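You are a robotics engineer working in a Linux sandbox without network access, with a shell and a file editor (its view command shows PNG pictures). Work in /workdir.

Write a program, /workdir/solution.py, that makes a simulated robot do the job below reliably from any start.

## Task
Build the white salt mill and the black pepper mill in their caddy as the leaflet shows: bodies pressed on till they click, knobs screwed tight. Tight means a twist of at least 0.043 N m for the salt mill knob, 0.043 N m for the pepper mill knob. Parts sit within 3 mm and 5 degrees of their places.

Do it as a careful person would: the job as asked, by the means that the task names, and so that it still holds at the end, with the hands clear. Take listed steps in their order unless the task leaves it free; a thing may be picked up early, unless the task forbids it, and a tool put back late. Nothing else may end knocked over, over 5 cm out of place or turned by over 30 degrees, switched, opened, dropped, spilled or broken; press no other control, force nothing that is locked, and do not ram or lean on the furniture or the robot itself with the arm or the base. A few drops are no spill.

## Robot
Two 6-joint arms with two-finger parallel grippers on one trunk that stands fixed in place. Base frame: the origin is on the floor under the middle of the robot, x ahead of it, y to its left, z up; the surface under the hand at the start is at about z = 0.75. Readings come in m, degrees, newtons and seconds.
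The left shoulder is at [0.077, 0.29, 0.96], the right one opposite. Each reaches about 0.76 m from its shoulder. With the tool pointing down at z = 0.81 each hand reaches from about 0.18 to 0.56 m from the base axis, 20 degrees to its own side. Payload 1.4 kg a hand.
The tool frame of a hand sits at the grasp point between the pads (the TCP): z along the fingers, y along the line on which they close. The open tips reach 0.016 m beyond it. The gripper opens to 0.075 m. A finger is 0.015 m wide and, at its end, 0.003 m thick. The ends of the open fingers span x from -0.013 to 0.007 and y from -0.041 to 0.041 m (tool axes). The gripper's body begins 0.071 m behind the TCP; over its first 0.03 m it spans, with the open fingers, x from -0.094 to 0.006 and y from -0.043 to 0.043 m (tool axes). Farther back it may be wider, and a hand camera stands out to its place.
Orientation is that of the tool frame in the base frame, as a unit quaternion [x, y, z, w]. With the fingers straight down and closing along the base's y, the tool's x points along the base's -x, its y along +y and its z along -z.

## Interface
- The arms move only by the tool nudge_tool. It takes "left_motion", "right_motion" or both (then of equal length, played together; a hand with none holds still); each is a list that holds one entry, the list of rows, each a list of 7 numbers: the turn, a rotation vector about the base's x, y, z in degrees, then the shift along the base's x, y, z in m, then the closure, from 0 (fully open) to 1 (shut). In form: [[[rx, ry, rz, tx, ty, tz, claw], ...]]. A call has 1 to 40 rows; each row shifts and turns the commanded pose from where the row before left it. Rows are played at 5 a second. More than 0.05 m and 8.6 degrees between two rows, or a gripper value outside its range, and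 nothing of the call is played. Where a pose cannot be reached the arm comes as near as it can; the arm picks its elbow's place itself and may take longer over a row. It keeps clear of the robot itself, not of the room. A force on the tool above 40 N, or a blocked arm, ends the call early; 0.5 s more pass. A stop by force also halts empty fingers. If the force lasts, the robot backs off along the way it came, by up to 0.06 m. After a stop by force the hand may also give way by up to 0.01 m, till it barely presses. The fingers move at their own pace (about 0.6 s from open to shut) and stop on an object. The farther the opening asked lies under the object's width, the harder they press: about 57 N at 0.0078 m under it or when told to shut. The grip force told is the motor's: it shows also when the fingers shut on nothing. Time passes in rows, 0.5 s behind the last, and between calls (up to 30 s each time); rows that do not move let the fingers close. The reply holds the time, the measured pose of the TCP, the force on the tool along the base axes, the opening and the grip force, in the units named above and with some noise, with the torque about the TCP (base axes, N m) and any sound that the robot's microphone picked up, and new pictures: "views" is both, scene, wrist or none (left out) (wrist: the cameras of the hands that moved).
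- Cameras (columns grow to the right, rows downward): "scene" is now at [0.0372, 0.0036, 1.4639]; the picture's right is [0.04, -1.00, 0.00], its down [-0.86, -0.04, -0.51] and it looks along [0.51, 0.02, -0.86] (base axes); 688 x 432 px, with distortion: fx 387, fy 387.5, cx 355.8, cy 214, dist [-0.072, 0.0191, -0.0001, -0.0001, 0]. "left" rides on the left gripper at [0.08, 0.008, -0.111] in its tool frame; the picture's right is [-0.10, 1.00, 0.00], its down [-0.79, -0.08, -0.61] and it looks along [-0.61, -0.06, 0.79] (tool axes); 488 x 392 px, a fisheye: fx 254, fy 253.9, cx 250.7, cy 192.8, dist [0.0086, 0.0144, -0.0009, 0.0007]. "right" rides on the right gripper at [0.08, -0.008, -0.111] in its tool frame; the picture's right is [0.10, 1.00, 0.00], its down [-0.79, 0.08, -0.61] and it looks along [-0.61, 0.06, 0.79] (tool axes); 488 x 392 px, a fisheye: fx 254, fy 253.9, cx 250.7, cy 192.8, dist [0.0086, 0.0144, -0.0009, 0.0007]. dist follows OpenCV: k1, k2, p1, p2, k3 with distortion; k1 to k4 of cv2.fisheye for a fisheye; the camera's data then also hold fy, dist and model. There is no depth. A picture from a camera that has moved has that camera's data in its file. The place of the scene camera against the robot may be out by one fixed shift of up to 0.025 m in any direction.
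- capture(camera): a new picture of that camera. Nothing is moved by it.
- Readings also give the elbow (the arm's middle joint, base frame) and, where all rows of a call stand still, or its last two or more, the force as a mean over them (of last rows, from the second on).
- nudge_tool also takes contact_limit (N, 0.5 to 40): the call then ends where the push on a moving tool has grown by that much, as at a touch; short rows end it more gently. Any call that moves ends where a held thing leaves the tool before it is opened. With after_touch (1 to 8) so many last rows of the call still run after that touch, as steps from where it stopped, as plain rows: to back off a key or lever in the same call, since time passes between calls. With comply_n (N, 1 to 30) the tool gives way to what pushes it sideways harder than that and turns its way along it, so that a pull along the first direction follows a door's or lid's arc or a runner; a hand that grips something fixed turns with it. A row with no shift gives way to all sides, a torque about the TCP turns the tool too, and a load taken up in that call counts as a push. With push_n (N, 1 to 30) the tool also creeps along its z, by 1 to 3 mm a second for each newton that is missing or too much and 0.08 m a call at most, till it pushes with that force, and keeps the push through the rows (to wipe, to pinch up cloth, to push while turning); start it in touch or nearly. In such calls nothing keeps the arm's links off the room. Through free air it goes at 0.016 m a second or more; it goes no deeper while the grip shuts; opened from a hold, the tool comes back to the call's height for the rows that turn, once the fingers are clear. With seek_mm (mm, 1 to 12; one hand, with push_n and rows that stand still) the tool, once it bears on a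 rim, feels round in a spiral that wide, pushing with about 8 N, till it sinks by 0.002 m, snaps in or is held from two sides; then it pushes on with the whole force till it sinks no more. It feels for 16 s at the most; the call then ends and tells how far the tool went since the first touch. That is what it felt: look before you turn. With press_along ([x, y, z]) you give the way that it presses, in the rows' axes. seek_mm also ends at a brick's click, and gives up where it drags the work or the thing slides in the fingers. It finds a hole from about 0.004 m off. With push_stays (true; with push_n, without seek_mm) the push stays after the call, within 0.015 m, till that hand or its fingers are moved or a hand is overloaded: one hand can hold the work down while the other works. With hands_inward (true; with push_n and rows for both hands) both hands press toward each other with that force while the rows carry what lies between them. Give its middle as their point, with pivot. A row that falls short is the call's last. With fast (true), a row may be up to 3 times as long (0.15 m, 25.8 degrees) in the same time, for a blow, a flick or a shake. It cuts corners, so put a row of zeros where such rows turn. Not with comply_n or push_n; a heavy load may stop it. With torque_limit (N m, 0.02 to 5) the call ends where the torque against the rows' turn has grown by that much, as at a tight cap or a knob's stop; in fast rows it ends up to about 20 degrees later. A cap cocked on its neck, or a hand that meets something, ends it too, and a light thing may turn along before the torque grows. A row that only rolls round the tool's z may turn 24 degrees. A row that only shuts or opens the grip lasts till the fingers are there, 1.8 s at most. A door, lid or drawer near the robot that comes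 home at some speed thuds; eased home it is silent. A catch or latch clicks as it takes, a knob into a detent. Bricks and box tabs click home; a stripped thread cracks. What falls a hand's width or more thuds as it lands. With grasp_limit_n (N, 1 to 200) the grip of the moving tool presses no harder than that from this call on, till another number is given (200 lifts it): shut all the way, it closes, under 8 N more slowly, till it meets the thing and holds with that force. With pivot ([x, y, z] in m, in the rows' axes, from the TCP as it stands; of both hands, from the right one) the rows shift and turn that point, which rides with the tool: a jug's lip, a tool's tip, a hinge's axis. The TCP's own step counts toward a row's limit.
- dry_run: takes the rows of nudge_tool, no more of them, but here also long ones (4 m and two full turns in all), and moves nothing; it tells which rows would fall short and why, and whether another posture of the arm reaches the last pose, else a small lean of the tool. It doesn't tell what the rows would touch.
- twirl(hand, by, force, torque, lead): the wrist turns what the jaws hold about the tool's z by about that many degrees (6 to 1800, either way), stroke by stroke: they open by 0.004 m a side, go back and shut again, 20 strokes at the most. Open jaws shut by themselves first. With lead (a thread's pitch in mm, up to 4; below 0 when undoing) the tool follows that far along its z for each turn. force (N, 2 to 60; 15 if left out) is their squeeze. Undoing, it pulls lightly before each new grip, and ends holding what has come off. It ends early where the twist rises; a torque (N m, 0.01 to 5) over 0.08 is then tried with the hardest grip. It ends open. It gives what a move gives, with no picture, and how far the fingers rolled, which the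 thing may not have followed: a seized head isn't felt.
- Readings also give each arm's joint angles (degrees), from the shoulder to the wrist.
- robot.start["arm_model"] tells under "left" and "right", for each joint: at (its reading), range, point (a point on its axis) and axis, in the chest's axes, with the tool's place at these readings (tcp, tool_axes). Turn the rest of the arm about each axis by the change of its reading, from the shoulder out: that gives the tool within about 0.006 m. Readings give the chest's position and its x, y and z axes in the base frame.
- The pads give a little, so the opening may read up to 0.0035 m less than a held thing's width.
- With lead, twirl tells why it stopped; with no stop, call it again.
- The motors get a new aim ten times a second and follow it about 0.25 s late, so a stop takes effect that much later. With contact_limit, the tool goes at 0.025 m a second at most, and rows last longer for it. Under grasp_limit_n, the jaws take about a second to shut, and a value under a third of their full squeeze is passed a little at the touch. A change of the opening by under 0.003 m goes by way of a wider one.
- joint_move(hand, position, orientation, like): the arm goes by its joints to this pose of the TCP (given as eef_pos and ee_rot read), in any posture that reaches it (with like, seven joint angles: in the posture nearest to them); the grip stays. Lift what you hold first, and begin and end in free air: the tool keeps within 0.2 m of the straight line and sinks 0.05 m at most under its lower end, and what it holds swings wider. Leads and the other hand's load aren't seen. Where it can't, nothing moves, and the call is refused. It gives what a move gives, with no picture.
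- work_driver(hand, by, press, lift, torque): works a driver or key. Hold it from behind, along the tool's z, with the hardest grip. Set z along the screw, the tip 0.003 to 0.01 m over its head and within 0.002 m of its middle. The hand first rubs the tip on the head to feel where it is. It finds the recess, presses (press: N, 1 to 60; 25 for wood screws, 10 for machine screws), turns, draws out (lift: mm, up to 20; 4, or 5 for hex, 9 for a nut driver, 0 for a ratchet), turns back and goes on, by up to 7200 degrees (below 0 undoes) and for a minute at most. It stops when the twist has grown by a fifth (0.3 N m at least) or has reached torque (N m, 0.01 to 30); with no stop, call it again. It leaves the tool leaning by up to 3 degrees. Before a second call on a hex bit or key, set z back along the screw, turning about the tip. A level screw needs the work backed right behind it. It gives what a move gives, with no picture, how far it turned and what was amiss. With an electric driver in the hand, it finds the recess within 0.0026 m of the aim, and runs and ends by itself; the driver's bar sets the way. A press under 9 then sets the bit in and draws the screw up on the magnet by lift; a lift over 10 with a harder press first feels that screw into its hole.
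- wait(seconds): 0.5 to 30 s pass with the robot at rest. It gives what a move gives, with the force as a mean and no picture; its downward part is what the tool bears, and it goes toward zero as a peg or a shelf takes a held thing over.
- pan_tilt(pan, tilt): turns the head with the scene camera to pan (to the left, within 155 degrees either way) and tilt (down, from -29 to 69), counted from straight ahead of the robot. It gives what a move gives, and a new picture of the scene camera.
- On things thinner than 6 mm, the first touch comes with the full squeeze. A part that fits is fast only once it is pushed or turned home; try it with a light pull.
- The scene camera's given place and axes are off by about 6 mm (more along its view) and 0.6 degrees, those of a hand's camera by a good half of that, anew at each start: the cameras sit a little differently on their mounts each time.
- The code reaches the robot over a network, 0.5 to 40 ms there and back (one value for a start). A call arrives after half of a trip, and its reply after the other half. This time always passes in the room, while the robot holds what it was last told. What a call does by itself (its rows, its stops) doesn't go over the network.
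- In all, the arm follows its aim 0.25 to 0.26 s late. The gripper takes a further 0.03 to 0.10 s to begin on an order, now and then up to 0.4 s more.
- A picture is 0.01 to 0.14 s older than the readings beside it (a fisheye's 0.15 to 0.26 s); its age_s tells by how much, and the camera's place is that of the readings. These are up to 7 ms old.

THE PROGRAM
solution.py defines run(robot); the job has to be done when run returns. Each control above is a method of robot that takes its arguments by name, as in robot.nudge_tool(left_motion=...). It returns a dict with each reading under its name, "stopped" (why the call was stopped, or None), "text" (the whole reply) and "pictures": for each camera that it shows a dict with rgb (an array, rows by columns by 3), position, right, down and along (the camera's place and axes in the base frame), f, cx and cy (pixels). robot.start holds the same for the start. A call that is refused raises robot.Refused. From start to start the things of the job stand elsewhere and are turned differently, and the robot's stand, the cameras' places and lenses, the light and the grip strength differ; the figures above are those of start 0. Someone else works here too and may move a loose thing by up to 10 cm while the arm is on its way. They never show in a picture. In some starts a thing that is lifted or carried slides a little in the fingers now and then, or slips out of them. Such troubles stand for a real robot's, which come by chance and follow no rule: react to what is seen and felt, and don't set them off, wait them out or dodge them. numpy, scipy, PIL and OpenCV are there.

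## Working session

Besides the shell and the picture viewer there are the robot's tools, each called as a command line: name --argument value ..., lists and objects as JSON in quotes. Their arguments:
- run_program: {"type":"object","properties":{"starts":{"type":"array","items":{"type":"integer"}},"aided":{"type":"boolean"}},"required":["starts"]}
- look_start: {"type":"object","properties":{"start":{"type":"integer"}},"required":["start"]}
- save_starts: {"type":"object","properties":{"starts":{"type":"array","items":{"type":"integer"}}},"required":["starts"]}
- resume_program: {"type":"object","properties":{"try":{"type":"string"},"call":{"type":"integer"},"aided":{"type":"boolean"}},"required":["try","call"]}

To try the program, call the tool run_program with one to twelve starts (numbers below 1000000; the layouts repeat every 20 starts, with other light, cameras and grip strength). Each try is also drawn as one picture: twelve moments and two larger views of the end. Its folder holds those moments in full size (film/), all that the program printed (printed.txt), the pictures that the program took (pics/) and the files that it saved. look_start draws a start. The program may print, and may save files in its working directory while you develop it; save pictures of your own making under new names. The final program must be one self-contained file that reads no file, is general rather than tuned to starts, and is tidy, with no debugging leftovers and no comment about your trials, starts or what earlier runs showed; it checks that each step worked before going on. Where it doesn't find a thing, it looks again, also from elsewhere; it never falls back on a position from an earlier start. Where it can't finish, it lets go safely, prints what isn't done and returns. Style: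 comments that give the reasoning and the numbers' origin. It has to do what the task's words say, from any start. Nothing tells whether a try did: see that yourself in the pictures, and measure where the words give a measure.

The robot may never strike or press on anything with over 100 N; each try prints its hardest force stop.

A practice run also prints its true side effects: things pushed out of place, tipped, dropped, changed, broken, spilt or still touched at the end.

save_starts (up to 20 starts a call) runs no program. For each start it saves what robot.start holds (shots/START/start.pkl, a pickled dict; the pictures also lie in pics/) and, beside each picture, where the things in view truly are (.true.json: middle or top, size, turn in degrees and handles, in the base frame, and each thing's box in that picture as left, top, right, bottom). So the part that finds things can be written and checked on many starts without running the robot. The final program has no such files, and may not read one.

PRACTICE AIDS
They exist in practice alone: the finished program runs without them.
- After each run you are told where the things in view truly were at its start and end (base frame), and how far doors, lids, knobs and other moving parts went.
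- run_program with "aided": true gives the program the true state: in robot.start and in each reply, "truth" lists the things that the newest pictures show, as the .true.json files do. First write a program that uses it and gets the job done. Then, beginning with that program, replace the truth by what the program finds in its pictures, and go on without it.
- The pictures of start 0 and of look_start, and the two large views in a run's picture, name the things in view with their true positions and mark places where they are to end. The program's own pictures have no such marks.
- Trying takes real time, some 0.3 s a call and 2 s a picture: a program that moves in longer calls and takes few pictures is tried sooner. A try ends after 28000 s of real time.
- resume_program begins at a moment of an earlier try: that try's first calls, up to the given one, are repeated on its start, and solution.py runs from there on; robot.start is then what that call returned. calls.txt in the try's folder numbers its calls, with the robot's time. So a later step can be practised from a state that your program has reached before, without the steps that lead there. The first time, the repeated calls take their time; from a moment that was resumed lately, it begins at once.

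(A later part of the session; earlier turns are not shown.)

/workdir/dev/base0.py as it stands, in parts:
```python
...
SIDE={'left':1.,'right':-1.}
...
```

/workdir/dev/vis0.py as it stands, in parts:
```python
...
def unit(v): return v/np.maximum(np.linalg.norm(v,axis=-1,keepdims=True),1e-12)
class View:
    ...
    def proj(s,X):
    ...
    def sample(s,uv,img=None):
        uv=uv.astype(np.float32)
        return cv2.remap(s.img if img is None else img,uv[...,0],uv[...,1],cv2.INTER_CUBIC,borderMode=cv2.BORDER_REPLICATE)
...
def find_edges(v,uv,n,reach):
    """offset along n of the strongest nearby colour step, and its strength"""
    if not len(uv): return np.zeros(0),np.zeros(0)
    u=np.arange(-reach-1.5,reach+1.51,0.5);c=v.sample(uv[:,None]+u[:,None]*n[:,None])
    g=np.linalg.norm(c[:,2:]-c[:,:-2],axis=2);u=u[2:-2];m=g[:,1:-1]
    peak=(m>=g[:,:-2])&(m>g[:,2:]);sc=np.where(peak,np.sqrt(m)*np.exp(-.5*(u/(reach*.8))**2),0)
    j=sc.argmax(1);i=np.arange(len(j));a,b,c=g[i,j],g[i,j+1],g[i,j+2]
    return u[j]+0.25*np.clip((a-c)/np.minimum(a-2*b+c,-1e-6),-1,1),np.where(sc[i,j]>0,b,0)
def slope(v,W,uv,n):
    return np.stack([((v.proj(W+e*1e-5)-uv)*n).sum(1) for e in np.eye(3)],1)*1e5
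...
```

```bash
cd /workdir && cat > tmp/f3.py <<'E'
import sys;sys.path.insert(0,'dev')
from base0 import *
from vis0 import *
from scipy.optimize import least_squares
np.set_printoptions(precision=2,linewidth=220,suppress=True)
def nominal(v,h,m=np.zeros(6)):
    v.p=np.array([.0804,.008*SIDE[h],-.1113])+m[:3];v.R=Rot.from_rotvec(m[3:]).as_matrix()@Rot.from_euler('ZYX',[90+5.6*SIDE[h],0,-37.74],degrees=True).as_matrix()
F=np.array([(-45,0,-45),(-8,0,10),(4,0,16),(6,3,15),(8,7,-12),(11,20,-48),(11,22,-56)])/1000.
L=pickle.load(open('runs/003_start4/log.pkl','rb'))
clicks={'left':({-1:[(186.5,260),(185.3,182),(181,166.3),(177.5,166.3),(155,197),(95,260),(87,277)],1:[(321.5,245),(312.3,168),(313.5,154.5),(317,154.3),(339,182),(403,241),(417,266)]})}
r=[r for hh,p,R,r in L if hh=='left' and 'left' in r.get('pictures',{})][0];v=View(r['pictures']['left']);nominal(v,'left')
for i,t in enumerate((0,0,0,2,7,20,22)):
    o=least_squares(lambda x:np.concatenate([v.proj([x[0],s*(.0375+t/1000),x[1]])[0]-clicks['left'][s][i] for s in(-1,1)]),[0,0]);F[i]=o.x[0],t/1000,o.x[1]
print(F*1000)
def pts(F,w):
    X=[];T=[];I=[]
    for s in(-1,1):
        Q=(F+[0,w/2,0])*[1,s,1]
        for i in range(len(F)-1):
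            n=(30,8,3,16,24,5)[i];u=(np.arange(n)+.5)/n
            X.append(Q[i]+(Q[i+1]-Q[i])*u[:,None]);T.append(np.tile(unit(Q[i+1]-Q[i]),(n,1))*-s)
    return np.vstack(X),np.vstack(T)
def look(v,F,w):
    X,T=pts(F,w);uv=v.proj(X);d=unit(v.proj(X+T*1e-5)-uv);return X,uv,np.c_[-d[:,1],d[:,0]]
V=[]
for h in SIDE:
    for s in range(20):
        d=pickle.load(open(f'shots/{s}/start.pkl','rb'));v=View(d['pictures'][h]);v.hand=h;v.m=np.zeros(6);V.append(v);nominal(v,h)
        X,uv,n=look(v,F,.075);best=[]
        g=np.log(v.img.max(-1)+20)
        for dx in range(-18,19):
            for dy in range(-18,19):
                q=uv+[dx,dy];best.append((np.clip(v.sample((q+2*n)[None],g)-v.sample((q-2*n)[None],g),-.5,.5).mean(),dx,dy))
        sc,dx,dy=max(best);v.m[:3]=-v.R@[dx,dy,0]*.125/254;v.sc=sc
sig=np.r_[[.003]*3,np.radians([.35]*3)]
for it,reach in enumerate((5,4,3,2,2,1.5,1.5,1.5,1.5,1.5)):
    HF=np.diag(1/np.array([(5,.01,5)]*3+[(5,1,5)]+[(5,5,5)]*3).ravel()**2)*1e6;bF=np.zeros(F.size);keep=[]
    for v in V:
        nominal(v,v.hand,v.m);X,uv,n=look(v,F,.075);d,s=find_edges(v,uv,n,reach);g=slope(v,X,uv,n)
        J=-np.c_[g,np.cross(X-v.p,g)];w=np.minimum(s/25,1)**2/(1+(d/(reach*.3))**2)/.5**2/3
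        JF=np.stack([((pts(F+e.reshape(-1,3)*1e-5,.075)[0]-X)*g).sum(1)*1e5 for e in np.eye(F.size)],1)
        H=J.T@(J*w[:,None])+np.diag(sig**-2);b=J.T@(w*d)-v.m/sig**2;C=J.T@(JF*w[:,None]);Hi=np.linalg.inv(H)
        v.q=np.mean((abs(d)<.6)*(s>15));keep.append((Hi,b,C))
        if v.q>.6: HF+=JF.T@(JF*w[:,None])-C.T@Hi@C;bF+=JF.T@(w*d)-C.T@Hi@b
    dF=np.linalg.solve(HF+np.eye(F.size)*1e6,bF) if it>1 else bF*0;F+=dF.reshape(-1,3)
    for v,(Hi,b,C) in zip(V,keep): v.m+=Hi@(b-C@dF)
    print(it,np.mean([v.q for v in V]),(F*1000).ravel())
M=np.array([v.m for v in V if v.q>.6]);print(len(M),M.mean(0)*1000,M.std(0)*1000)
print(np.array([v.q for v in V]));print(np.array([v.sc for v in V]))
ims=[]
for v in V[::3][:12]:
    im=cv2.resize(v.rgb[...,::-1],None,fx=2,fy=2,interpolation=cv2.INTER_CUBIC)
    for q in look(v,F,.075)[1]: x,y=np.round(q*2+.5).astype(int);im[y,x]=(0,255,0)
    ims.append(im[260:600,160:860])
cv2.imwrite('tmp/a.png',np.vstack([np.hstack(ims[i:i+3]) for i in range(0,12,3)]))
E
python3 tmp/f3.py
```

```text
[[-26.95   0.   -25.68]
 [  0.6    0.     9.39]
 [ 10.72   0.     9.03]
 [ 10.88   2.     8.95]
 [ 10.92   7.   -18.3 ]
 [ 14.1   20.   -60.13]
 [ 11.98  22.   -68.78]]
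0 0.18997093023255815 [-26.95   0.   -25.68   0.6    0.     9.39  10.72   0.     9.03  10.88   2.     8.95  10.92   7.   -18.3   14.1   20.   -60.13  11.98  22.   -68.78]
1 0.4566860465116279 [-26.95   0.   -25.68   0.6    0.     9.39  10.72   0.     9.03  10.88   2.     8.95  10.92   7.   -18.3   14.1   20.   -60.13  11.98  22.   -68.78]
2 0.6667151162790698 [-28.74  -0.   -24.26  -2.41  -0.    11.13   8.93  -0.    10.54   9.9    2.07   9.48   9.97   6.92 -17.43  12.93  20.42 -58.16  14.95  19.11 -70.18]
3 0.8457848837209301 [-30.17  -0.   -23.2   -4.15  -0.01  12.26   7.5   -0.    12.09   8.84   2.02  10.52   9.07   6.68 -16.43  11.96  20.23 -57.01  16.3   17.14 -69.73]
4 0.8825581395348838 [-31.04  -0.   -22.56  -5.16  -0.01  13.03   6.67  -0.    13.13   8.1    2.03  11.49   8.47   6.61 -15.7   11.34  20.14 -56.06  16.64  16.37 -69.43]
5 0.9021802325581396 [-31.53   0.   -22.21  -5.67  -0.01  13.46   6.21  -0.    13.73   7.62   2.07  12.21   8.14   6.57 -15.28  10.78  20.25 -55.31  16.65  16.09 -69.35]
6 0.9071220930232557 [-31.87   0.   -21.96  -6.04  -0.01  13.76   5.88  -0.    14.18   7.27   2.11  12.76   7.88   6.56 -14.87  10.33  20.38 -54.73  16.63  15.94 -69.31]
7 0.9142441860465116 [-32.08   0.   -21.8   -6.27  -0.01  13.94   5.67  -0.    14.45   7.03   2.14  13.15   7.69   6.58 -14.61  10.02  20.46 -54.31  16.56  15.88 -69.32]
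8 0.9171511627906976 [-32.22   0.   -21.7   -6.42  -0.02  14.06   5.53  -0.    14.62   6.88   2.15  13.38   7.55   6.6  -14.43   9.78  20.55 -54.01  16.51  15.84 -69.33]
9 0.91875 [-32.3    0.   -21.63  -6.52  -0.02  14.12   5.45  -0.    14.71   6.77   2.17  13.56   7.45   6.61 -14.3    9.62  20.61 -53.79  16.45  15.85 -69.36]
39 [ 0.17  0.32 -0.17 -2.49  0.01 -0.13] [2.36 1.64 3.56 3.9  2.76 2.58]
[0.9  0.99 0.97 0.85 0.97 0.94 0.97 0.97 0.8  0.94 0.97 0.97 0.97 0.92 0.97 0.96 0.95 0.92 0.87 0.95 0.95 0.91 0.84 0.88 0.95 0.89 0.92 0.92 0.82 0.94 0.97 0.95 0.47 0.96 0.97 0.91 0.95 0.96 0.9  0.96]
[0.38 0.36 0.48 0.38 0.49 0.47 0.35 0.47 0.46 0.5  0.34 0.26 0.36 0.31 0.49 0.36 0.37 0.34 0.3  0.47 0.38 0.29 0.29 0.35 0.27 0.32 0.32 0.33 0.4  0.36 0.36 0.38 0.24 0.31 0.32 0.29 0.34 0.25 0.3  0.44]
```

View /workdir/tmp/a.png

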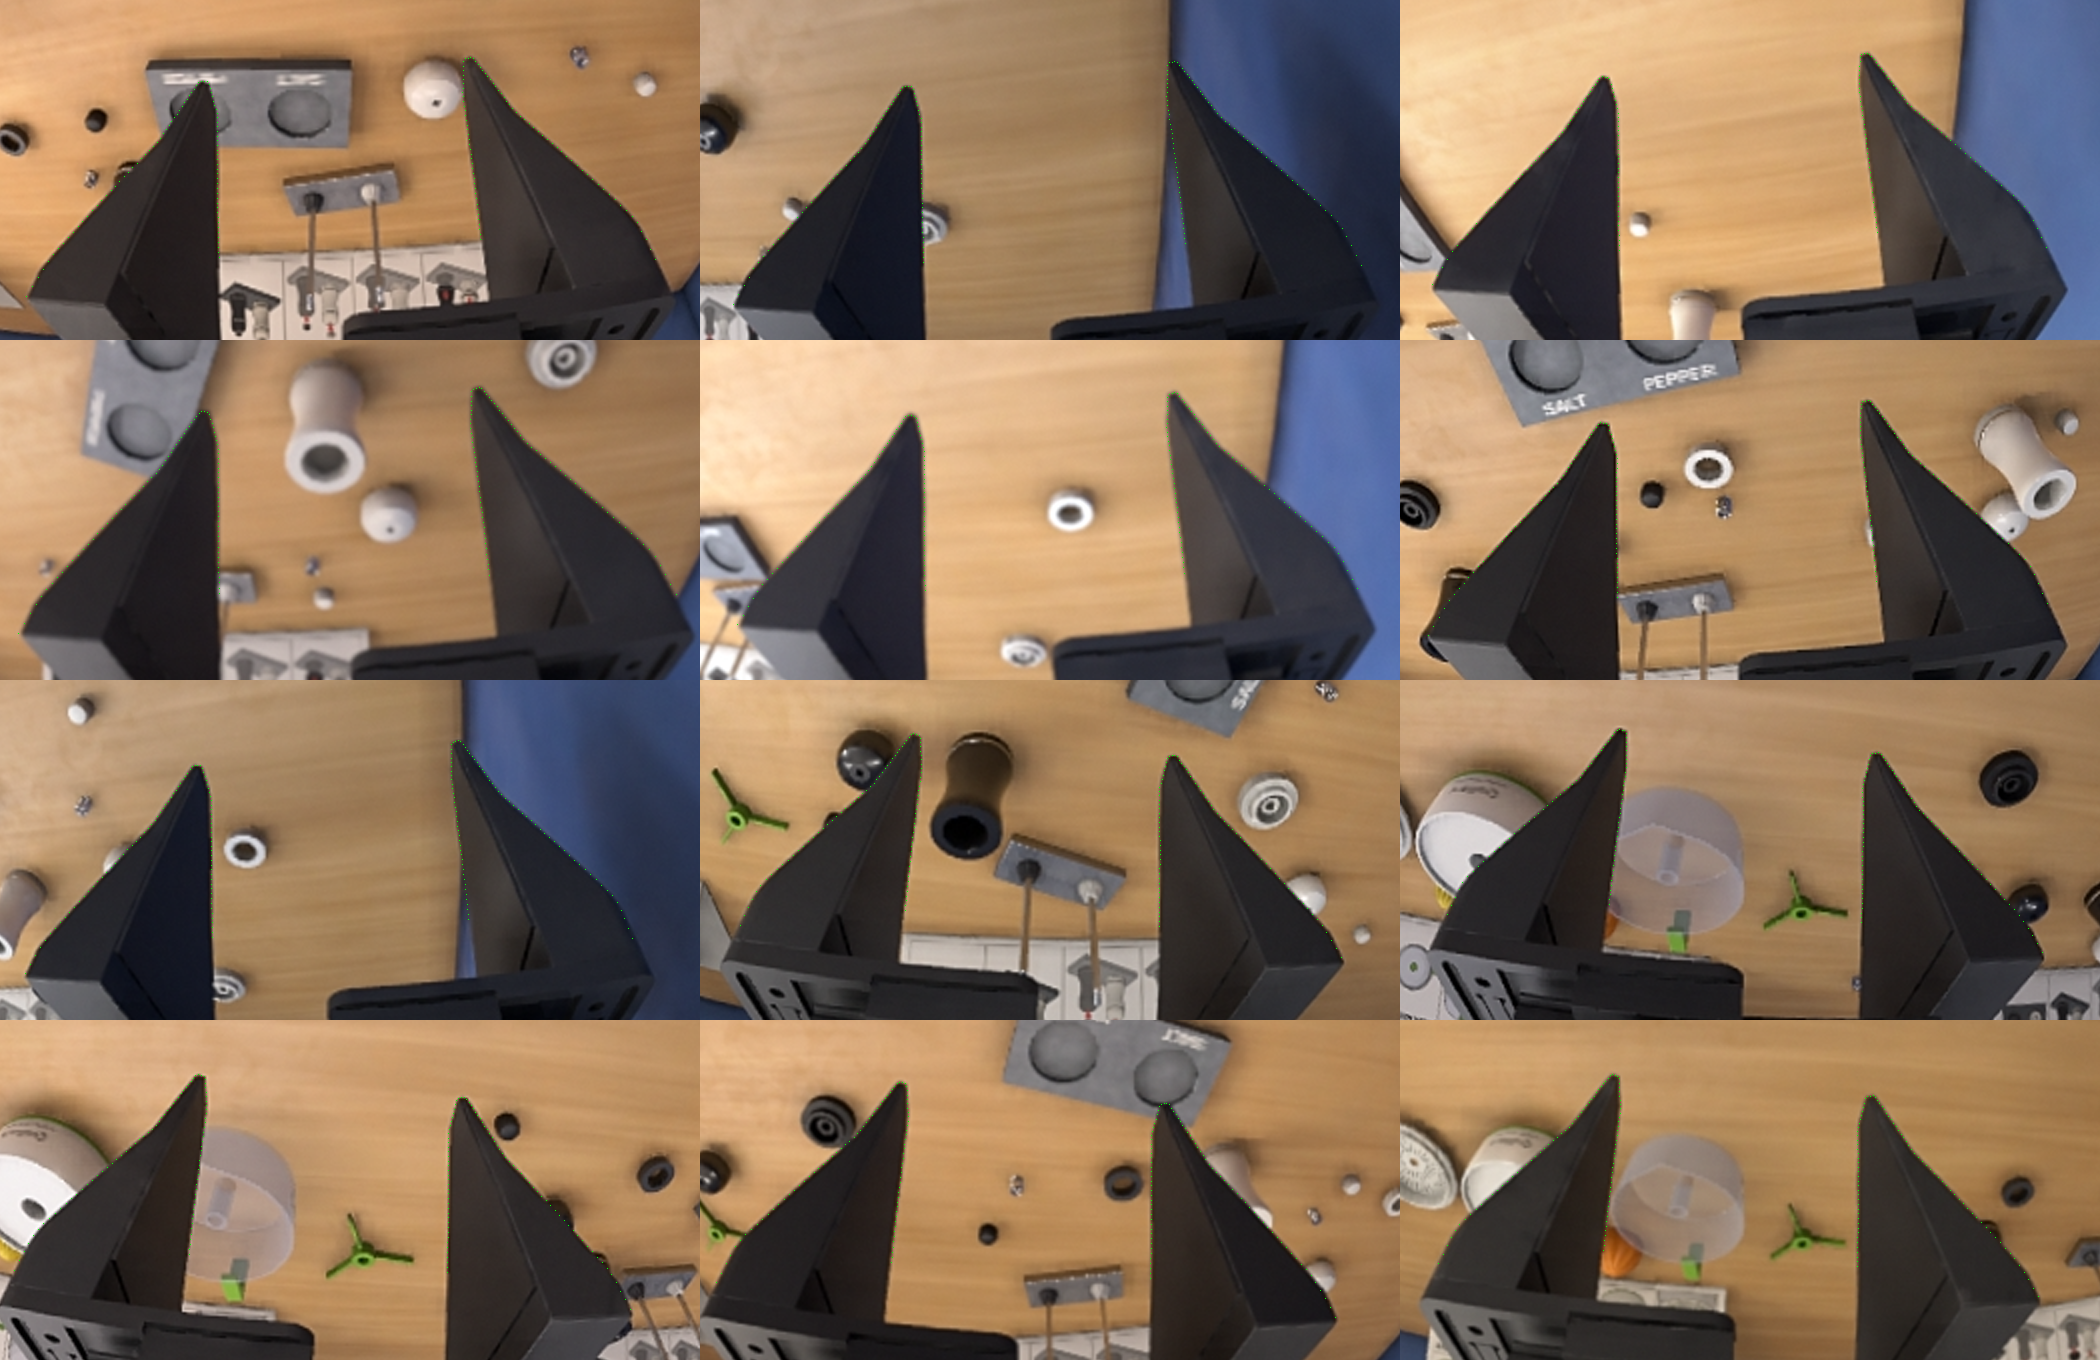

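```bash
mkdir -p /workdir/src && cd /workdir && cat > src/p1_kin.py <<'E'
import cv2
import numpy as np
from scipy.interpolate import PchipInterpolator
from scipy.spatial.transform import Rotation

MM, DEG = 0.001, np.pi / 180
UP = np.array([0.0, 0.0, 1.0])
TABLE = 0.75
SIDE = {"left": 1.0, "right": -1.0}


# ---------------------------------------------------------------- geometry

def unit(v):
    return v / np.maximum(np.linalg.norm(v, axis=-1, keepdims=True), 1e-12)


def skew(v):
    return np.array([[0, -v[2], v[1]], [v[2], 0, -v[0]], [-v[1], v[0], 0]])


def turn(vector):
    """Rotation matrix of a rotation vector."""
    return cv2.Rodrigues(np.array(vector, float))[0]


def turn_vector(R):
    return Rotation.from_matrix(R).as_rotvec()


def turn_onto(a, b):
    """The least rotation that lays the unit vector a on b."""
    axis = np.cross(a, b)
    return turn(unit(axis) * np.arctan2(np.linalg.norm(axis), a @ b))


def rx(a):
    return turn([a, 0, 0])


def ry(a):
    return turn([0, a, 0])


def rz(a):
    return turn([0, 0, a])


def wrap(angle, period=2 * np.pi):
    return (angle + period / 2) % period - period / 2


# ---------------------------------------------------------------- the arm's chain

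# Link lengths and joint ranges are those of robot.start["arm_model"]. Joint vectors here hold
# the six moving joints: swing, shoulder, elbow, wrist pitch, wrist yaw and roll.
UPPER_ARM, FOREARM, WRIST, HAND, CRANK = 0.264, (0.245, 0.06), 0.074, 0.1663, 0.044
LOWEST = np.array([-148, -88, -88, -178, -88, -118]) * DEG
HIGHEST = np.array([148, 118, 85, -2, 88, 118]) * DEG
DOWN = np.diag([-1.0, 1.0, -1.0])


def shoulder(side):
    return np.array([0.06, 0.3 * side, 0.96])


def attitude(heading, lean):
    """Tool axes with the fingers down, their tips swung toward the heading by lean."""
    return rz(heading) @ ry(-lean) @ DOWN


def forward(side, q):
    """TCP, tool axes, and a point on and the direction of each joint's axis."""
    swing = rz(q[0])
    upper, fore, wrist = (swing @ ry(a) for a in np.cumsum(q[1:4]))
    hand = wrist @ rx(q[4])
    links = [shoulder(side), swing[:, 0] * 0.02, upper[:, 2] * UPPER_ARM,
             fore @ [FOREARM[0], 0, FOREARM[1]], -wrist[:, 2] * WRIST, np.zeros(3)]
    points = np.cumsum(links, axis=0)
    axes = np.array([UP, swing[:, 1], swing[:, 1], swing[:, 1], wrist[:, 0], hand[:, 2]])
    R = hand @ rz(q[5]) @ DOWN
    return points[5] + R @ [CRANK, 0, HAND], R, points, axes


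def inverse(side, p, R):
    """Joint angles (elbow up) for a pose, or for arrays of poses; NaN beyond reach."""
    w = p - CRANK * R[..., 0] - HAND * R[..., 2] - shoulder(side)
    swing = np.arctan2(w[..., 1], w[..., 0])
    c, s = np.cos(swing)[..., None], np.sin(swing)[..., None]
    M = R @ DOWN
    ahead, across = c * M[..., 0, :] + s * M[..., 1, :], c * M[..., 1, :] - s * M[..., 0, :]
    pitch = np.arctan2(ahead[..., 2], M[..., 2, 2])
    u = np.hypot(w[..., 0], w[..., 1]) - 0.02 + WRIST * np.sin(pitch)
    v = w[..., 2] + WRIST * np.cos(pitch)
    fore = np.hypot(*FOREARM)
    c = (u * u + v * v - UPPER_ARM ** 2 - fore ** 2) / (2 * UPPER_ARM * fore)
    bend = np.arccos(np.where(np.abs(c) < 1, c, np.nan))
    lift = np.arctan2(u, v) - np.arctan2(fore * np.sin(bend), UPPER_ARM + fore * c)
    elbow = bend - np.arctan2(*FOREARM)
    return np.stack([swing, lift, elbow, pitch - lift - elbow, -np.arcsin(np.clip(across[..., 2], -1, 1)),
                     np.arctan2(across[..., 0], across[..., 1])], axis=-1)


def leeway(q):
    """How far the joints are from their stops; a nearly straight elbow counts as a stop."""
    room = np.minimum(q - np.maximum(LOWEST, [-9, -9, -66 * DEG, -9, -9, -9]), HIGHEST - q).min(axis=-1)
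    return np.nan_to_num(room, nan=-1.0)


def weight_torques(p, R, points, axes):
    """Torque of gravity on each joint (N m), with rough link masses: only its trend matters."""
    middles = np.array([*((points[1:4] + points[2:5]) / 2), points[4] + R @ [0, 0, 0.03],
                        points[4] + R @ [0.01, 0, 0.08]])
    pull = -9.81 * np.array([1.4, 1.0, 0.45, 0.35, 0.7])[:, None] * UP
    moments = np.einsum("jkx,jx->jk", np.cross(middles - points[:, None], pull), axes)
    return np.triu(moments, -1).sum(axis=1)

E
cat > src/p2_shapes.py <<'E'

# ---------------------------------------------------------------- shapes

ANGLES = np.linspace(0, 2 * np.pi, 128, endpoint=False)
OUTWARD = np.c_[np.cos(ANGLES), np.sin(ANGLES), 0 * ANGLES]
ROUND = np.cross(UP, OUTWARD)


def circle(radius, z, centre=(0, 0), hole=False):
    """Rows of edge points: place, direction along the edge, direction out of the material."""
    return np.c_[OUTWARD * radius + [*centre, z], ROUND, -OUTWARD if hole else OUTWARD]


def line(a, b, out):
    n = max(2, int(np.linalg.norm(b - a) / MM))
    return np.c_[a + (b - a) * ((np.arange(n) + 0.5) / n)[:, None], np.tile(np.r_[unit(b - a), out], (n, 1))]


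class Turned:
    """A turned part, from (radius, height) points in mm: smooth walls, sharp rims and its bore."""

    def __init__(self, walls, rims=(), holes=(), bore=((0, 0),)):
        self.walls = []
        for wall in walls:
            wall = np.array(wall) * MM
            along = np.r_[0, np.cumsum(np.linalg.norm(np.diff(wall, axis=0), axis=1))]
            curve = PchipInterpolator(along, wall)
            s = np.linspace(0, along[-1], max(3, int(along[-1] / (0.7 * MM))))
            self.walls.append(np.c_[curve(s), unit(curve(s, 1))[:, ::-1] * [1, -1]])
        self.profile, self.bore = np.vstack(self.walls)[:, :2], np.array(bore) * MM
        self.radius, self.height = self.profile.max(axis=0)
        self.rims = [circle(r * MM, z * MM) for r, z in rims] + [circle(r * MM, z * MM, hole=True) for r, z in holes]

    def radius_at(self, z):
        return np.interp(z, self.profile[:, 1], self.profile[:, 0])

    def inside(self, X, skin=0.2 * MM):
        r, z = np.hypot(X[..., 0], X[..., 1]), X[..., 2]
        bore = np.interp(z, self.bore[:, 1], self.bore[:, 0])
        return (z > skin) & (z < self.height - skin) & (r < self.radius_at(z) - skin) & (r > bore + skin)

    def edges(self, eye):
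        """The rims, and the points where the line of sight from eye grazes a wall."""
        rows = list(self.rims)
        far, bearing = np.hypot(eye[0], eye[1]) + 1e-9, np.arctan2(eye[1], eye[0])
        for wall in self.walls:
            graze = wall[:, 0] - wall[:, 3] * (eye[2] - wall[:, 1]) / np.maximum(wall[:, 2], 1e-3)
            seen = np.abs(graze) < far
            spread = np.arccos(graze[seen] / far)
            gap = far * np.cos(ANGLES - bearing)[:, None] - graze
            j, i = np.nonzero(gap[:, :-1] * gap[:, 1:] < 0)
            share = (gap[j, i] / (gap[j, i] - gap[j, i + 1]))[:, None]
            w = np.vstack([wall[seen], wall[seen], wall[i] * (1 - share) + wall[i + 1] * share])
            a = np.r_[bearing + spread, bearing - spread, ANGLES[j]]
            out = np.c_[np.cos(a), np.sin(a), 0 * a]
            X, normal = out * w[:, :1] + UP * w[:, 1:2], out * w[:, 2:3] + UP * w[:, 3:4]
            rows.append(np.c_[X, unit(np.cross(normal, eye - X)), normal])
        return np.vstack(rows)


class Slab:
    """A block with round wells, in mm."""

    def __init__(self, size, wells=(), well_radius=0, well_depth=0):
        self.half, self.height = np.array(size[:2]) * MM / 2, size[2] * MM
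        self.radius = np.hypot(*self.half)
        self.wells = np.reshape(wells, (-1, 2)) * MM
        self.well_radius, self.floor = well_radius * MM, self.height - well_depth * MM
        corners = [np.r_[self.half * k, 0] for k in ((1, 1), (-1, 1), (-1, -1), (1, -1))]
        top, rows = UP * self.height, []
        for a, b in zip(corners, corners[1:] + corners[:1]):
            rows += [line(a, b, unit(a + b)), line(a + top, b + top, unit(a + b)), line(a, a + top, unit(a))]
        self.rows = np.vstack(rows + [circle(self.well_radius, self.height, w, hole=True) for w in self.wells])

    def inside(self, X, skin=0.2 * MM):
        solid = (np.abs(X[..., :2]) < self.half - skin).all(-1) & (X[..., 2] > skin) & (X[..., 2] < self.height - skin)
        for well in self.wells:
            solid &= (np.linalg.norm(X[..., :2] - well, axis=-1) > self.well_radius + skin) | (X[..., 2] < self.floor)
        return solid

    def edges(self, eye):
        return self.rows


SHAPES = {
    "foot": Turned([[(26, 0), (26, 12)], [(19, 12), (19, 19)]], [(26, 0), (26, 12), (19, 19)], [(15.5, 19)],
                   [(0, 3), (15.5, 3.1)]),
    "ring": Turned([[(18.5, 0), (18.5, 14)]], [(18.5, 0), (18.5, 14)], [(11.5, 14)], [(11.5, 0)]),
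    "knob": Turned([[(10, 0), (10, 12), (9.5, 15), (7.5, 17)]], [(10, 0)]),
    "spring": Turned([[(6.5, 0), (6.5, 16)]], [(6.5, 0), (6.5, 16)]),
    "head": Turned([[(21, 0), (23.3, 6), (24, 13), (22.5, 21), (18, 28), (13, 32), (8, 34)]], [(21, 0)]),
    "body": Turned([[(26, 0), (25, 15), (21, 36), (19, 52), (20, 70), (22, 88)]], [(26, 0), (22, 88)], [(14, 88)],
                   [(14, 0)]),
    "shaft": Turned([[(3, 0), (3, 10)], [(11, 10), (7, 24)], [(3, 24), (3, 122)], [(2.5, 122), (2.5, 134)]],
                    [(11, 10), (2.5, 134)]),
    "caddy": Slab((168, 84, 18), [(-39, 5), (39, 5)], 27, 6),
    "holder": Slab((110, 48, 12)),
}

# A finger's outline as its own camera sees it, from the back edge round the tip to the outer
# edge: tool x, distance outward from the pad, tool z, in mm.
FINGER = np.array([(-32.3, 0, -21.6), (-6.5, 0, 14.1), (5.5, 0, 14.7), (6.8, 2.2, 13.6), (7.5, 6.6, -14.3),
                   (9.6, 20.6, -53.8)]) * MM
FINGER_ROOT = np.array([(-68, 0, -71), (10, 0, -71), (12, 23, -66), (10, 23, -75), (-68, 23, -75)]) * MM


def finger_points(outline, opening, side):
    return (outline + [0, opening / 2, 0]) * [1, side, 1]


class Fingers:
    """The edges of both fingers in the tool frame."""

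    def __init__(self, opening):
        rows = []
        for side in (-1, 1):
            corners = finger_points(FINGER, opening, side)
            rows += [line(a, b, unit(a + b - 2 * corners.mean(axis=0))) for a, b in zip(corners, corners[1:])]
        self.rows = np.vstack(rows)

    def edges(self, eye):
        return self.rows

E
cat > src/p3_view.py <<'E'

# ---------------------------------------------------------------- what is believed

class Belief:
    """A Kalman filter's state: small corrections to every uncertain quantity, and their covariance."""

    def __init__(self):
        self.x, self.P = np.zeros(0), np.zeros((0, 0))

    def add(self, spread):
        n = len(spread)
        self.x, self.P = np.pad(self.x, (0, n)), np.pad(self.P, (0, n))
        block = slice(len(self.x) - n, len(self.x))
        self.forget(block, spread)
        return block

    def forget(self, block, spread):
        self.x[block] = self.P[block, :] = self.P[:, block] = 0
        self.loosen(block, spread)

    def loosen(self, block, spread):
        self.P[block, block] += np.diag(np.square(spread))

    def fade(self, block, kept, spread):
        self.x[block] *= kept
        self.P[block, :] *= kept
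        self.P[:, block] *= kept
        self.loosen(block, spread * np.sqrt(1 - kept ** 2))


def spread(shift, tilt):
    """Standard deviations of a pose, from mm and degrees (one number or three of each)."""
    return np.r_[np.ones(3) * shift * MM, np.ones(3) * tilt * DEG]


class Frame:
    """An uncertain pose that rides on a parent frame, or on the room where that is None."""

    def __init__(self, belief, parent=None, p=np.zeros(3), R=np.eye(3), doubt=np.zeros(6)):
        self.belief, self.block = belief, belief.add(doubt)
        self.parent, self.p, self.R = parent, np.array(p, float), R

    def attach(self, parent, p, R, doubt):
        self.parent, self.p, self.R = parent, np.array(p, float), R
        self.belief.forget(self.block, doubt)

    def local(self):
        x = self.belief.x[self.block]
        return self.p + x[:3], turn(x[3:]) @ self.R

    def pose(self):
        p, R = self.local()
        if self.parent is None:
            return p, R
        origin, axes = self.parent.pose()
        return origin + axes @ p, axes @ R

    def twists(self):
        """The frame's shift and turn about the room's origin for a unit of each state."""
        if self.parent is None:
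            G, axes = np.zeros((6, len(self.belief.x))), np.eye(3)
        else:
            G, axes = self.parent.twists(), self.parent.pose()[1]
        G[:, self.block] = np.block([[axes, skew(self.pose()[0]) @ axes], [0 * axes, axes]])
        return G


class Thing(Frame):
    def __init__(self, belief, kind, mill=None):
        super().__init__(belief)
        self.kind, self.mill, self.shape = kind, mill, SHAPES.get(kind)
        self.name = f"{mill} {kind}" if mill else kind
        self.known = False

    def attach(self, parent, p, R, doubt):
        super().attach(parent, p, R, doubt)
        self.known = True


# ---------------------------------------------------------------- pictures

class View:
    """A picture with its lens; the camera's pose is a Frame, so it follows the belief."""

    def __init__(self, picture, camera):
        self.camera, self.fisheye = camera, picture["model"] == "fisheye"
        self.K = np.array([[picture["f"], 0, picture["cx"]], [0, picture["fy"], picture["cy"]], [0, 0, 1.0]])
        self.dist = np.array(picture["dist"], float)
        self.rgb = picture["rgb"]
        self.image = cv2.GaussianBlur(self.rgb.astype(np.float32), (0, 0), 0.6)
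        self.height, self.width = self.rgb.shape[:2]
        self.free = np.pad(np.ones((self.height - 8, self.width - 8), np.uint8), 4)
        if self.fisheye:
            v, u = np.ogrid[:self.height, :self.width]
            self.free[np.hypot(u - self.K[0, 2], v - self.K[1, 2]) > 1.06 * self.K[0, 0]] = 0
        self.responses = {}
        self.refresh()

    def refresh(self):
        self.p, self.R = self.camera.pose()

    def project(self, X):
        c, k = (np.reshape(X, (-1, 3)) - self.p) @ self.R, self.dist
        if self.fisheye:
            r = np.hypot(c[:, 0], c[:, 1]) + 1e-12
            angle = np.arctan2(r, c[:, 2])
            scale = angle * np.polyval([*k[::-1], 1], np.minimum(angle, 1.4) ** 2) / r
            x, y = c[:, 0] * scale, c[:, 1] * scale
        else:
            x, y = c[:, :2].T / np.maximum(c[:, 2], 0.01)
            r2 = np.minimum(x * x + y * y, 2.5)
            scale = np.polyval([k[4], k[1], k[0], 1], r2)
            x, y = (x * scale + 2 * k[2] * x * y + k[3] * (r2 + 2 * x * x),
                    y * scale + 2 * k[3] * x * y + k[2] * (r2 + 2 * y * y))
        return np.c_[self.K[0, 0] * x + self.K[0, 2], self.K[1, 1] * y + self.K[1, 2]]

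    def rays(self, uv):
        undistort = cv2.fisheye.undistortPoints if self.fisheye else cv2.undistortPoints
        xy = undistort(np.array(uv, float).reshape(-1, 1, 2), self.K, self.dist).reshape(-1, 2)
        return unit(np.c_[xy, np.ones(len(xy))] @ self.R.T)

    def on_plane(self, uv, z):
        d = self.rays(uv)
        return self.p + d * ((z - self.p[2]) / np.minimum(d[:, 2], -1e-3))[:, None]

    def flow(self, X):
        """Pixels moved for a unit twist of the points: an array points x 2 x 6."""
        uv = self.project(X)
        g = np.stack([self.project(X + step) - uv for step in np.eye(3) * 1e-5], axis=2) * 1e5
        return np.concatenate([g, np.cross(X[:, None], g)], axis=2)

    def at(self, image, uv):
        u = np.clip(uv[..., 0] + 0.5, 0, self.width - 1).astype(int)
        return image[np.clip(uv[..., 1] + 0.5, 0, self.height - 1).astype(int), u]

    def sample(self, uv):
        uv = uv.astype(np.float32)
        return cv2.remap(self.image, uv[..., 0], uv[..., 1], cv2.INTER_CUBIC, borderMode=cv2.BORDER_REPLICATE)

    def cover(self, X, margin):
        """Mark the outline of the points X, and margin pixels round it, as not to be used."""
        hull = cv2.convexHull(np.clip(self.project(X), -4000, 4000).round().astype(np.int32))
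        cv2.fillConvexPoly(self.free, hull, 0)
        cv2.polylines(self.free, [hull], True, 0, 2 * margin + 1)

    def response(self, slack):
        """For eight directions, how clearly an edge runs that way within slack pixels."""
        if slack not in self.responses:
            gx, gy = (cv2.Sobel(self.image, -1, k, 1 - k, scale=1 / 8) for k in (1, 0))
            xx, xy, yy = ((a * b).sum(axis=2) for a, b in ((gx, gx), (gx, gy), (gy, gy)))
            disc = cv2.getStructuringElement(cv2.MORPH_ELLIPSE, (2 * slack + 1,) * 2)
            maps = []
            for a in np.arange(8) * np.pi / 8:
                c, s = float(np.cos(a)), float(np.sin(a))
                share = (xx * c * c + 2 * xy * c * s + yy * s * s) / (xx + yy + 8.0 ** 2)
                maps.append(cv2.GaussianBlur(cv2.dilate(share * share * self.free, disc), (0, 0), 0.3 + slack / 2))
            self.responses[slack] = np.stack(maps)
        return self.responses[slack]

    def edge_score(self, uv, normals, slack):
        """The response at outline points; points that can't be seen get a middling value."""
        u = np.clip(uv[..., 0] + 0.5, 0, self.width - 1).astype(np.int32)
        v = np.clip(uv[..., 1] + 0.5, 0, self.height - 1).astype(np.int32)
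        way = np.round(np.arctan2(normals[:, 1], normals[:, 0]) * 8 / np.pi).astype(int) % 8
        return np.where(self.free[v, u], self.response(slack)[way, v, u], 0.2)

    def steps(self, uv, normals, reach):
        """Offset along the normals to the most likely colour step, and that step's strength."""
        s = np.arange(-np.ceil(2 * reach) - 3, np.ceil(2 * reach) + 4) / 2
        colours = self.sample(uv[:, None] + s[:, None] * normals[:, None])
        slope = np.linalg.norm(colours[:, 2:] - colours[:, :-2], axis=2)
        s, middle = s[2:-2], slope[:, 1:-1]
        peak = (middle >= slope[:, :-2]) & (middle > slope[:, 2:])
        merit = peak * np.sqrt(middle) * np.exp(-0.5 * (s / (0.8 * reach)) ** 2)
        i, j = np.arange(len(uv)), merit.argmax(axis=1)
        a, b, c = slope[i, j], slope[i, j + 1], slope[i, j + 2]
        return s[j] + 0.25 * np.clip((a - c) / np.minimum(a - 2 * b + c, -1e-6), -1, 1), b * peak[i, j]


def hidden(X, eye, solids):
    """Which points lie behind one of the solids, given as (shape, place, axes)."""
    out = np.zeros(len(X), bool)
    far = np.linalg.norm(eye - X, axis=1)
    way = (eye - X) / far[:, None]
    for shape, p, R in solids:
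        x, e = (X - p) @ R, way @ R
        a = e[:, 0] ** 2 + e[:, 1] ** 2 + 1e-12
        b = (x[:, 0] * e[:, 0] + x[:, 1] * e[:, 1]) / a
        half = np.sqrt(np.maximum(b * b - (x[:, 0] ** 2 + x[:, 1] ** 2 - shape.radius ** 2) / a, 0))
        ends = np.sort(np.c_[-x[:, 2], shape.height - x[:, 2]] / (e[:, 2:] + 1e-9), axis=1)
        first = np.maximum(np.maximum(-b - half, ends[:, 0]), 0.5 * MM)
        last = np.minimum(np.minimum(half - b, ends[:, 1]), far)
        k = np.nonzero((last > first) & ~out)[0]
        if len(k):
            s = first[k, None] + (last - first)[k, None] * np.linspace(0, 1, 28) ** 1.5
            out[k] = shape.inside(x[k, None] + s[..., None] * e[k, None]).any(axis=1)
    return out


def outline(view, shape, p, R, solids, gap=2.0):
    """The visible edge points of a shape, about gap pixels apart: in its own frame, and their
    outward normals in the picture."""
    rows = shape.edges((view.p - p) @ R)
    X = rows[:, :3] @ R.T + p
    uv = view.project(X)
    k = np.nonzero(view.at(view.free, uv))[0]
    cell = np.floor(uv[k] / gap).astype(int)
    k = k[np.unique(cell[:, 0] * 4096 + cell[:, 1], return_index=True)[1]]
    if len(k):
        k = k[~hidden(X[k], view.p, solids)]
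    along, out = (view.project(X[k] + rows[k, i:i + 3] @ R.T * 1e-5) - uv[k] for i in (3, 6))
    normals = unit(along[:, ::-1] * [-1, 1])
    return rows[k, :3], normals * np.where((normals * out).sum(axis=1) < 0, -1, 1)[:, None]


class Trace:
    """One thing's outline in one picture, and what it tells about their relative pose."""

    # What the edges can't tell, in pixels: a shift common to all of them, and a swelling by
    # blur and shadow.
    SCATTER, COMMON = 0.6, np.array([0.15, 0.15, 0.3])

    def __init__(self, view, thing, solids):
        self.view, self.thing = view, thing
        self.points, self.normals = outline(view, thing.shape, *thing.pose(), solids)
        self.support = 0.0

    def linearise(self):
        p, R = self.thing.pose()
        X = self.points @ R.T + p
        self.uv, self.flow = self.view.project(X), self.view.flow(X)
        self.G = self.thing.twists() - self.view.camera.twists()
        self.J = np.einsum("ni,nij->nj", self.normals, self.flow)

    def doubt(self):
        """How many pixels the outline may lie from where it is expected."""
        C = self.G @ self.thing.belief.P @ self.G.T
        return np.sqrt(np.einsum("nij,jk,nik->n", self.flow, C, self.flow).mean())

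    def measure(self, reach):
        self.reach = reach
        self.offsets, strength = self.view.steps(self.uv, self.normals, reach)
        self.clear = np.minimum(strength / 14, 1) ** 2
        self.swell = 0.0

    def equations(self, change):
        """Rows A, y with A @ (change of the state) = y up to unit noise; stray edges count less."""
        miss = self.offsets - self.J @ (self.G @ change) - self.swell
        self.support = np.mean(np.sqrt(self.clear) * np.exp(-0.5 * (miss / 0.7) ** 2))
        scatter = self.SCATTER * max(1.0, self.reach / 2)
        weight = np.sqrt(self.clear / (1 + (miss / (0.3 * self.reach)) ** 2) ** 1.5) / scatter
        rows = np.c_[self.normals, np.ones(len(miss)), self.J, self.offsets] * weight[:, None]
        prior = np.pad(np.diag(1 / self.COMMON), ((0, 7), (0, 7)))
        T = np.linalg.qr(np.vstack([rows, prior]), mode="r")
        self.swell = np.linalg.solve(T[:3, :3], T[:3, 9] - T[:3, 3:9] @ (self.G @ change))[2]
        return T[3:9, 3:9] @ self.G, T[3:9, 9]


def search(belief, view, traces, rng, count=2500):
    """Move the state to where the outlines lie best on the picture's edges, by trying many
    draws from its uncertainty and then, ever more finely, round the best of them."""
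    G = np.vstack([t.G for t in traces])
    values, vectors = np.linalg.eigh(G @ belief.P @ G.T)
    kept = values > 1e-12
    to_state = belief.P @ G.T @ vectors[:, kept] / np.sqrt(values[kept])
    thin = max(1, sum(len(t.uv) for t in traces) // 250)
    uv, normals = (np.vstack([getattr(t, name)[::thin] for t in traces]) for name in ("uv", "normals"))
    moves = np.vstack([t.flow[::thin].reshape(-1, 6) @ t.G @ to_state for t in traces])
    _, sizes, modes = np.linalg.svd(moves / np.sqrt(len(uv)), full_matrices=False)
    modes, sizes = modes[sizes > 0.5], sizes[sizes > 0.5]
    moves = (moves @ modes.T).T.astype(np.float32)
    best, stride = np.zeros((1, len(sizes))), np.full(len(sizes), 1.3)
    for slack in (5, 3, 2, 1):
        if slack > 1 and sizes.max(initial=0) < 1.5 * slack:
            continue
        draws = best[rng.integers(len(best), size=count)] + stride * rng.standard_normal((count, len(sizes)))
        draws = np.vstack([best, draws])
        places = uv.astype(np.float32) + (draws.astype(np.float32) @ moves).reshape(len(draws), -1, 2)
        merit = view.edge_score(places, normals, slack).mean(axis=1) - 0.002 * (draws ** 2).sum(axis=1)
        best, stride = draws[np.argsort(-merit)[:12]], np.minimum(0.6 * slack / sizes, 0.5)
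        count = 700
    belief.x += to_state @ modes.T @ best[0]
    view.refresh()


def settle(belief, view, traces, prior, reaches):
    """Gauss-Newton steps of the state toward the edges, from the prior state; returns the
    covariance that would follow."""
    for reach in reaches:
        for trace in traces:
            trace.linearise()
            trace.measure(reach)
        change = np.zeros_like(prior)
        for _ in range(4):
            A, y = (np.concatenate(part) for part in zip(*(t.equations(change) for t in traces)))
            AP = A @ belief.P
            gain = np.linalg.solve(AP @ A.T + np.eye(len(y)), AP).T
            change = prior - belief.x + gain @ (y + A @ (belief.x - prior))
        belief.x += change
        view.refresh()
    P = belief.P - gain @ AP
    return (P + P.T) / 2

E
cat > src/p4_arm.py <<'E'

# ---------------------------------------------------------------- an arm

class Arm:
    """One arm: where its tool truly is, given the readings, and how to bring it somewhere.

    The readings come from the motors. The true pose differs by an offset of each joint, a sag
    in proportion to its load, its play, and the seat of the arm's base; all are states of the
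    belief, learnt from the hand's pictures. "drift" takes up the rest near the present posture.
    """

    # How far each joint trails its aim by friction.
    FRICTION = np.array([0.3, 0.75, 0.5, 0.5, 0.52, 0.4]) * DEG
    DRIFT = np.array([0.07, 0.08, 0.1, 0.12, 0.12, 0.12]) * DEG

    def __init__(self, belief, name, reply):
        self.belief, self.name, self.side = belief, name, SIDE[name]
        self.base = Frame(belief, None, shoulder(self.side), np.eye(3), spread(3, 0.5))
        self.offset = belief.add(np.full(6, 2.0 * DEG))
        self.sag = belief.add(np.array([0, 0.2, 0.2, 0.8, 0.8, 0.3]) * DEG)
        self.play = belief.add(np.array([0.25, 0.05, 0.05, 0.1, 0.15, 0.15]) * DEG)
        self.drift = belief.add(self.DRIFT)
        # The camera's given place, and the given doubt of it.
        self.camera = Frame(belief, self, [0.0804, 0.008 * self.side, -0.1113],
                            rz((90 + 5.6 * self.side) * DEG) @ rx(-37.74 * DEG), spread(3, 0.3))
        self.fingers = Thing(belief, "fingers")
        self.fingers.attach(self, np.zeros(3), np.eye(3), np.zeros(6))
        self.q, self.flank, self.closure = None, np.zeros(6), 0.0
        self.read(reply)
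        self.aim = self.read_pose

    def read(self, reply):
        """Take the readings: the joint angles are given to 0.1 degrees, the TCP more finely."""
        angles = np.array(reply[self.name + "_joint angles"])[[0, 1, 3, 4, 5, 6]]
        q = (angles - [0, 0, 90, 90, 90, 0]) * [-self.side, 1, 1, 1, self.side, self.side] * DEG
        self.read_pose = (np.array(reply[self.name + "_eef_pos"]),
                          Rotation.from_quat(reply[self.name + "_ee_rot"]).as_matrix())
        p, R, points, axes = forward(self.side, q)
        weights = 0.06 * DEG / spread(0.1, 0.05)
        J = np.c_[np.cross(axes, p - points), axes].T * weights[:, None]
        miss = np.r_[self.read_pose[0] - p, turn_vector(self.read_pose[1] @ R.T)] * weights
        q += np.linalg.solve(J.T @ J + np.eye(6), J.T @ miss)
        if self.q is not None:
            moved = q - self.q
            self.flank = np.clip(self.flank + moved / (0.3 * DEG) * (np.abs(moved) > 0.08 * DEG), -1, 1)
            self.belief.fade(self.drift, np.exp(-np.linalg.norm(moved) / 0.35 - 0.01), self.DRIFT)
        self.q, self.loads = q, weight_torques(*forward(self.side, q))
        self.opening = reply[self.name + "_grip_width"]
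        self.force = np.array(reply.get(self.name + "_mean force", reply[self.name + "_force"]))
        self.moment = np.array(reply[self.name + "_moment"])

    def bent(self, loads, flank):
        x = self.belief.x
        return x[self.offset] + x[self.sag] * loads + x[self.play] * flank + x[self.drift]

    def chain(self):
        p, R, points, axes = forward(self.side, self.q + self.bent(self.loads, self.flank))
        origin, seat = self.base.pose()
        root = shoulder(self.side)
        return origin + seat @ (p - root), seat @ R, origin + (points - root) @ seat.T, axes @ seat.T

    def pose(self):
        return self.chain()[:2]

    def twists(self):
        _, _, points, axes = self.chain()
        J, G = np.c_[np.cross(points, axes), axes].T, self.base.twists()
        G[:, self.offset] = G[:, self.drift] = J
        G[:, self.sag], G[:, self.play] = J * self.loads, J * self.flank
        return G

    def true_joints(self, p, R):
        origin, seat = self.base.pose()
        return inverse(self.side, (p - origin) @ seat + shoulder(self.side), seat.T @ R)

    def joints(self, p, R):
        """The readings at which the tool will truly have this pose."""
        true = self.true_joints(p, R)
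        if np.isnan(true).any():
            return true
        q = true - self.bent(self.loads, self.flank)
        loads = weight_torques(*forward(self.side, q))
        q = true - self.bent(loads, self.flank)
        # A joint that turns back first crosses its play.
        return true - self.bent(loads, np.clip(self.flank + (q - self.q) / (0.6 * DEG), -1, 1))

    def line(self, p, R, step=0.03):
        """Joint waypoints of the straight way from here to a pose."""
        p0, R0 = self.pose()
        swing = turn_vector(R @ R0.T)
        n = int(max(np.linalg.norm(p - p0) / step, np.linalg.norm(swing) / (6 * DEG))) + 1
        return [self.joints(p0 + (p - p0) * k / n, turn(swing * k / n) @ R0) for k in range(1, n + 1)]

    def rows(self, path, lead=True, closure=None):
        """Rows for nudge_tool through joint waypoints. Each moving joint is aimed beyond its
        waypoint by its friction; a joint that has nowhere to go is aimed where it stands."""
        self.closure = self.closure if closure is None else closure
        rows, last, way = [], self.q, np.zeros(6)
        aim = inverse(self.side, *self.aim)
        for q in path:
            moving = np.abs(q - last) > 0.07 * DEG
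            way, last = np.where(moving, np.sign(q - last), way), np.where(moving, q, last)
            goal = np.clip(q + lead * way * self.FRICTION, LOWEST + 0.3 * DEG, HIGHEST - 0.3 * DEG)
            for n in range(1, 200):
                poses = [self.aim] + [forward(self.side, aim + (goal - aim) * k / n)[:2] for k in range(1, n + 1)]
                steps = np.array([np.r_[turn_vector(b[1] @ a[1].T) / DEG, b[0] - a[0]]
                                  for a, b in zip(poses, poses[1:])])
                if (np.linalg.norm(steps.reshape(-1, 2, 3), axis=2) < [8.4, 0.048]).all():
                    break
            rows += [[*map(float, step), self.closure] for step in steps]
            aim, self.aim = goal, poses[-1]
        return rows

    def still(self, count):
        return [[0.0] * 6 + [self.closure]] * count

    def mask(self, view):
        """Leave the hand's own fingers, carriage and body out of its picture."""
        p, R = self.pose()
        for side in (-1, 1):
            corners = np.vstack([FINGER, FINGER_ROOT])
            view.cover(finger_points(corners, self.opening, side) @ R.T + p, 3)
        for y0, y1, x, z in ((-0.07, 0.07, 0.007, -0.069), (-0.04, 0.023, 0.012, -0.060)):
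            ys = np.linspace(y0, y1, 9) if x < 0.01 else (np.linspace(y0, y1, 9) + self.opening / 2) * self.side
            view.cover(np.array([(x, y, depth) for y in ys for depth in (z, -0.16)]) @ R.T + p, 3)

E
cat > src/p5_world.py <<'E'

# ---------------------------------------------------------------- the robot and what it knows

class World:
    """The robot's calls, and the belief about arms, cameras and things that follows from them."""

    def __init__(self, robot):
        self.robot, self.reply = robot, robot.start
        self.rng = np.random.default_rng(0)
        self.belief = Belief()
        self.arms = {name: Arm(self.belief, name, robot.start) for name in SIDE}
        self.things = []

    def call(self, tool, **arguments):
        self.reply = reply = getattr(self.robot, tool)(**arguments)
        for arm in self.arms.values():
            arm.read(reply)
        return reply

    def play(self, arm, rows, **options):
        """Play rows; true if all of them were played."""
        for first in range(0, len(rows), 40):
            extra = options if first + 40 >= len(rows) else {k: v for k, v in options.items() if k != "views"}
            reply = self.call("nudge_tool", **{arm.name + "_motion": [rows[first:first + 40]]}, **extra)
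            if reply["stopped"] or "out of reach" in reply["text"]:
                arm.aim = arm.read_pose
                return False
        return True

    def solids(self):
        return [(t.shape, *t.pose()) for t in self.things if t.known]

    def take_in(self, view, things, solids):
        """Fit the things' outlines to a picture and learn from those that fit; returns how well
        each thing in view fits, from 0 to 1."""
        def traced():
            traces = [Trace(view, t, solids()) for t in things]
            traces = [t for t in traces if len(t.points) >= 10]
            for trace in traces:
                trace.linearise()
            return traces

        prior, traces = self.belief.x.copy(), traced()
        if traces and max(t.doubt() for t in traces) > 2:
            search(self.belief, view, traces, self.rng)
            traces = traced()
        if not traces:
            return {}
        settle(self.belief, view, traces, prior, (4, 2.5))
        traces = traced()
        if not traces:
            return {}
        P = settle(self.belief, view, traces, prior, (2, 1.5))
        good = [t for t in traces if t.support > 0.3]
        if not good:
            self.belief.x = prior
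        else:
            self.belief.P = P if len(good) == len(traces) else settle(self.belief, view, good, prior, (1.5,))
        view.refresh()
        return {t.thing: t.support for t in traces}

    def see(self, arm):
        """Learn from the hand's picture in the last reply."""
        view = View(self.reply["pictures"][arm.name], arm.camera)
        if arm.opening > 0.06 and not any(t.parent is arm for t in self.things):
            arm.fingers.shape = Fingers(arm.opening)
            self.take_in(view, [arm.fingers], list)
            view.responses.clear()
        arm.mask(view)
        self.view = view
        return self.take_in(view, [t for t in self.things if t.known], self.solids)

E
cat > build.sh <<'E'
#!/bin/bash
# usage: build.sh extra files...
cat src/p[0-9]*.py "$@" > solution.py
E
chmod +x build.sh
cat > dev/lib.py <<'E'
# loads the sources into this namespace, with dev helpers
import glob,pickle,time,sys,os
for _f in sorted(glob.glob('/workdir/src/p[0-9]*.py')): exec(compile(open(_f).read(),_f,'exec'))
np.set_printoptions(precision=2,suppress=True,linewidth=200)
def draw(view,things,solids,scale=2,mask=True):
    im=cv2.resize(view.rgb[...,::-1],None,fx=scale,fy=scale,interpolation=cv2.INTER_CUBIC)
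    for t in things:
        p,R=t.pose()
        for q in view.project(outline(view,t.shape,p,R,solids,gap=max(.5,4/scale))[0]@R.T+p):
            x,y=np.round((q+.5)*scale-.5).astype(int);im[y,x]=(0,255,0)
    if mask:
        m=cv2.resize(view.free,None,fx=scale,fy=scale,interpolation=cv2.INTER_NEAREST);im[cv2.morphologyEx(m,cv2.MORPH_GRADIENT,np.ones((2,2)))>0]=(255,0,255)
    return im
def grid(ims,c):
    ims=list(ims)+[ims[0]*0]*(-len(ims)%c)
    return np.vstack([np.hstack(ims[i:i+c]) for i in range(0,len(ims),c)])
E
cat > tmp/t1.py <<'E'
exec(open('dev/lib.py').read())
st=int(sys.argv[1])
L=pickle.load(open(f'runs/003_start{st}/log.pkl','rb'))
class R0: start=pickle.load(open(f'shots/{st}/start.pkl','rb'))
w=World(R0)
T={}
for hh,p,R,r in L:
    for t in r.get('truth',[]): T[(t['name'],tuple(t['centre']))]=t
rng=np.random.default_rng(0);common=rng.normal(0,.015,2)
frame=Frame(w.belief,doubt=spread([15,15,0],[0,0,1]))
for t in T.values():
    k=t['name'].split()[-1]
    if k in SHAPES and 'juicer' not in t['name'] and 'drive' not in t['name']:
        th=Thing(w.belief,k,t['name'].split()[0]);th.true=np.array([*t['centre'][:2],t['foot_top_z'][0]])
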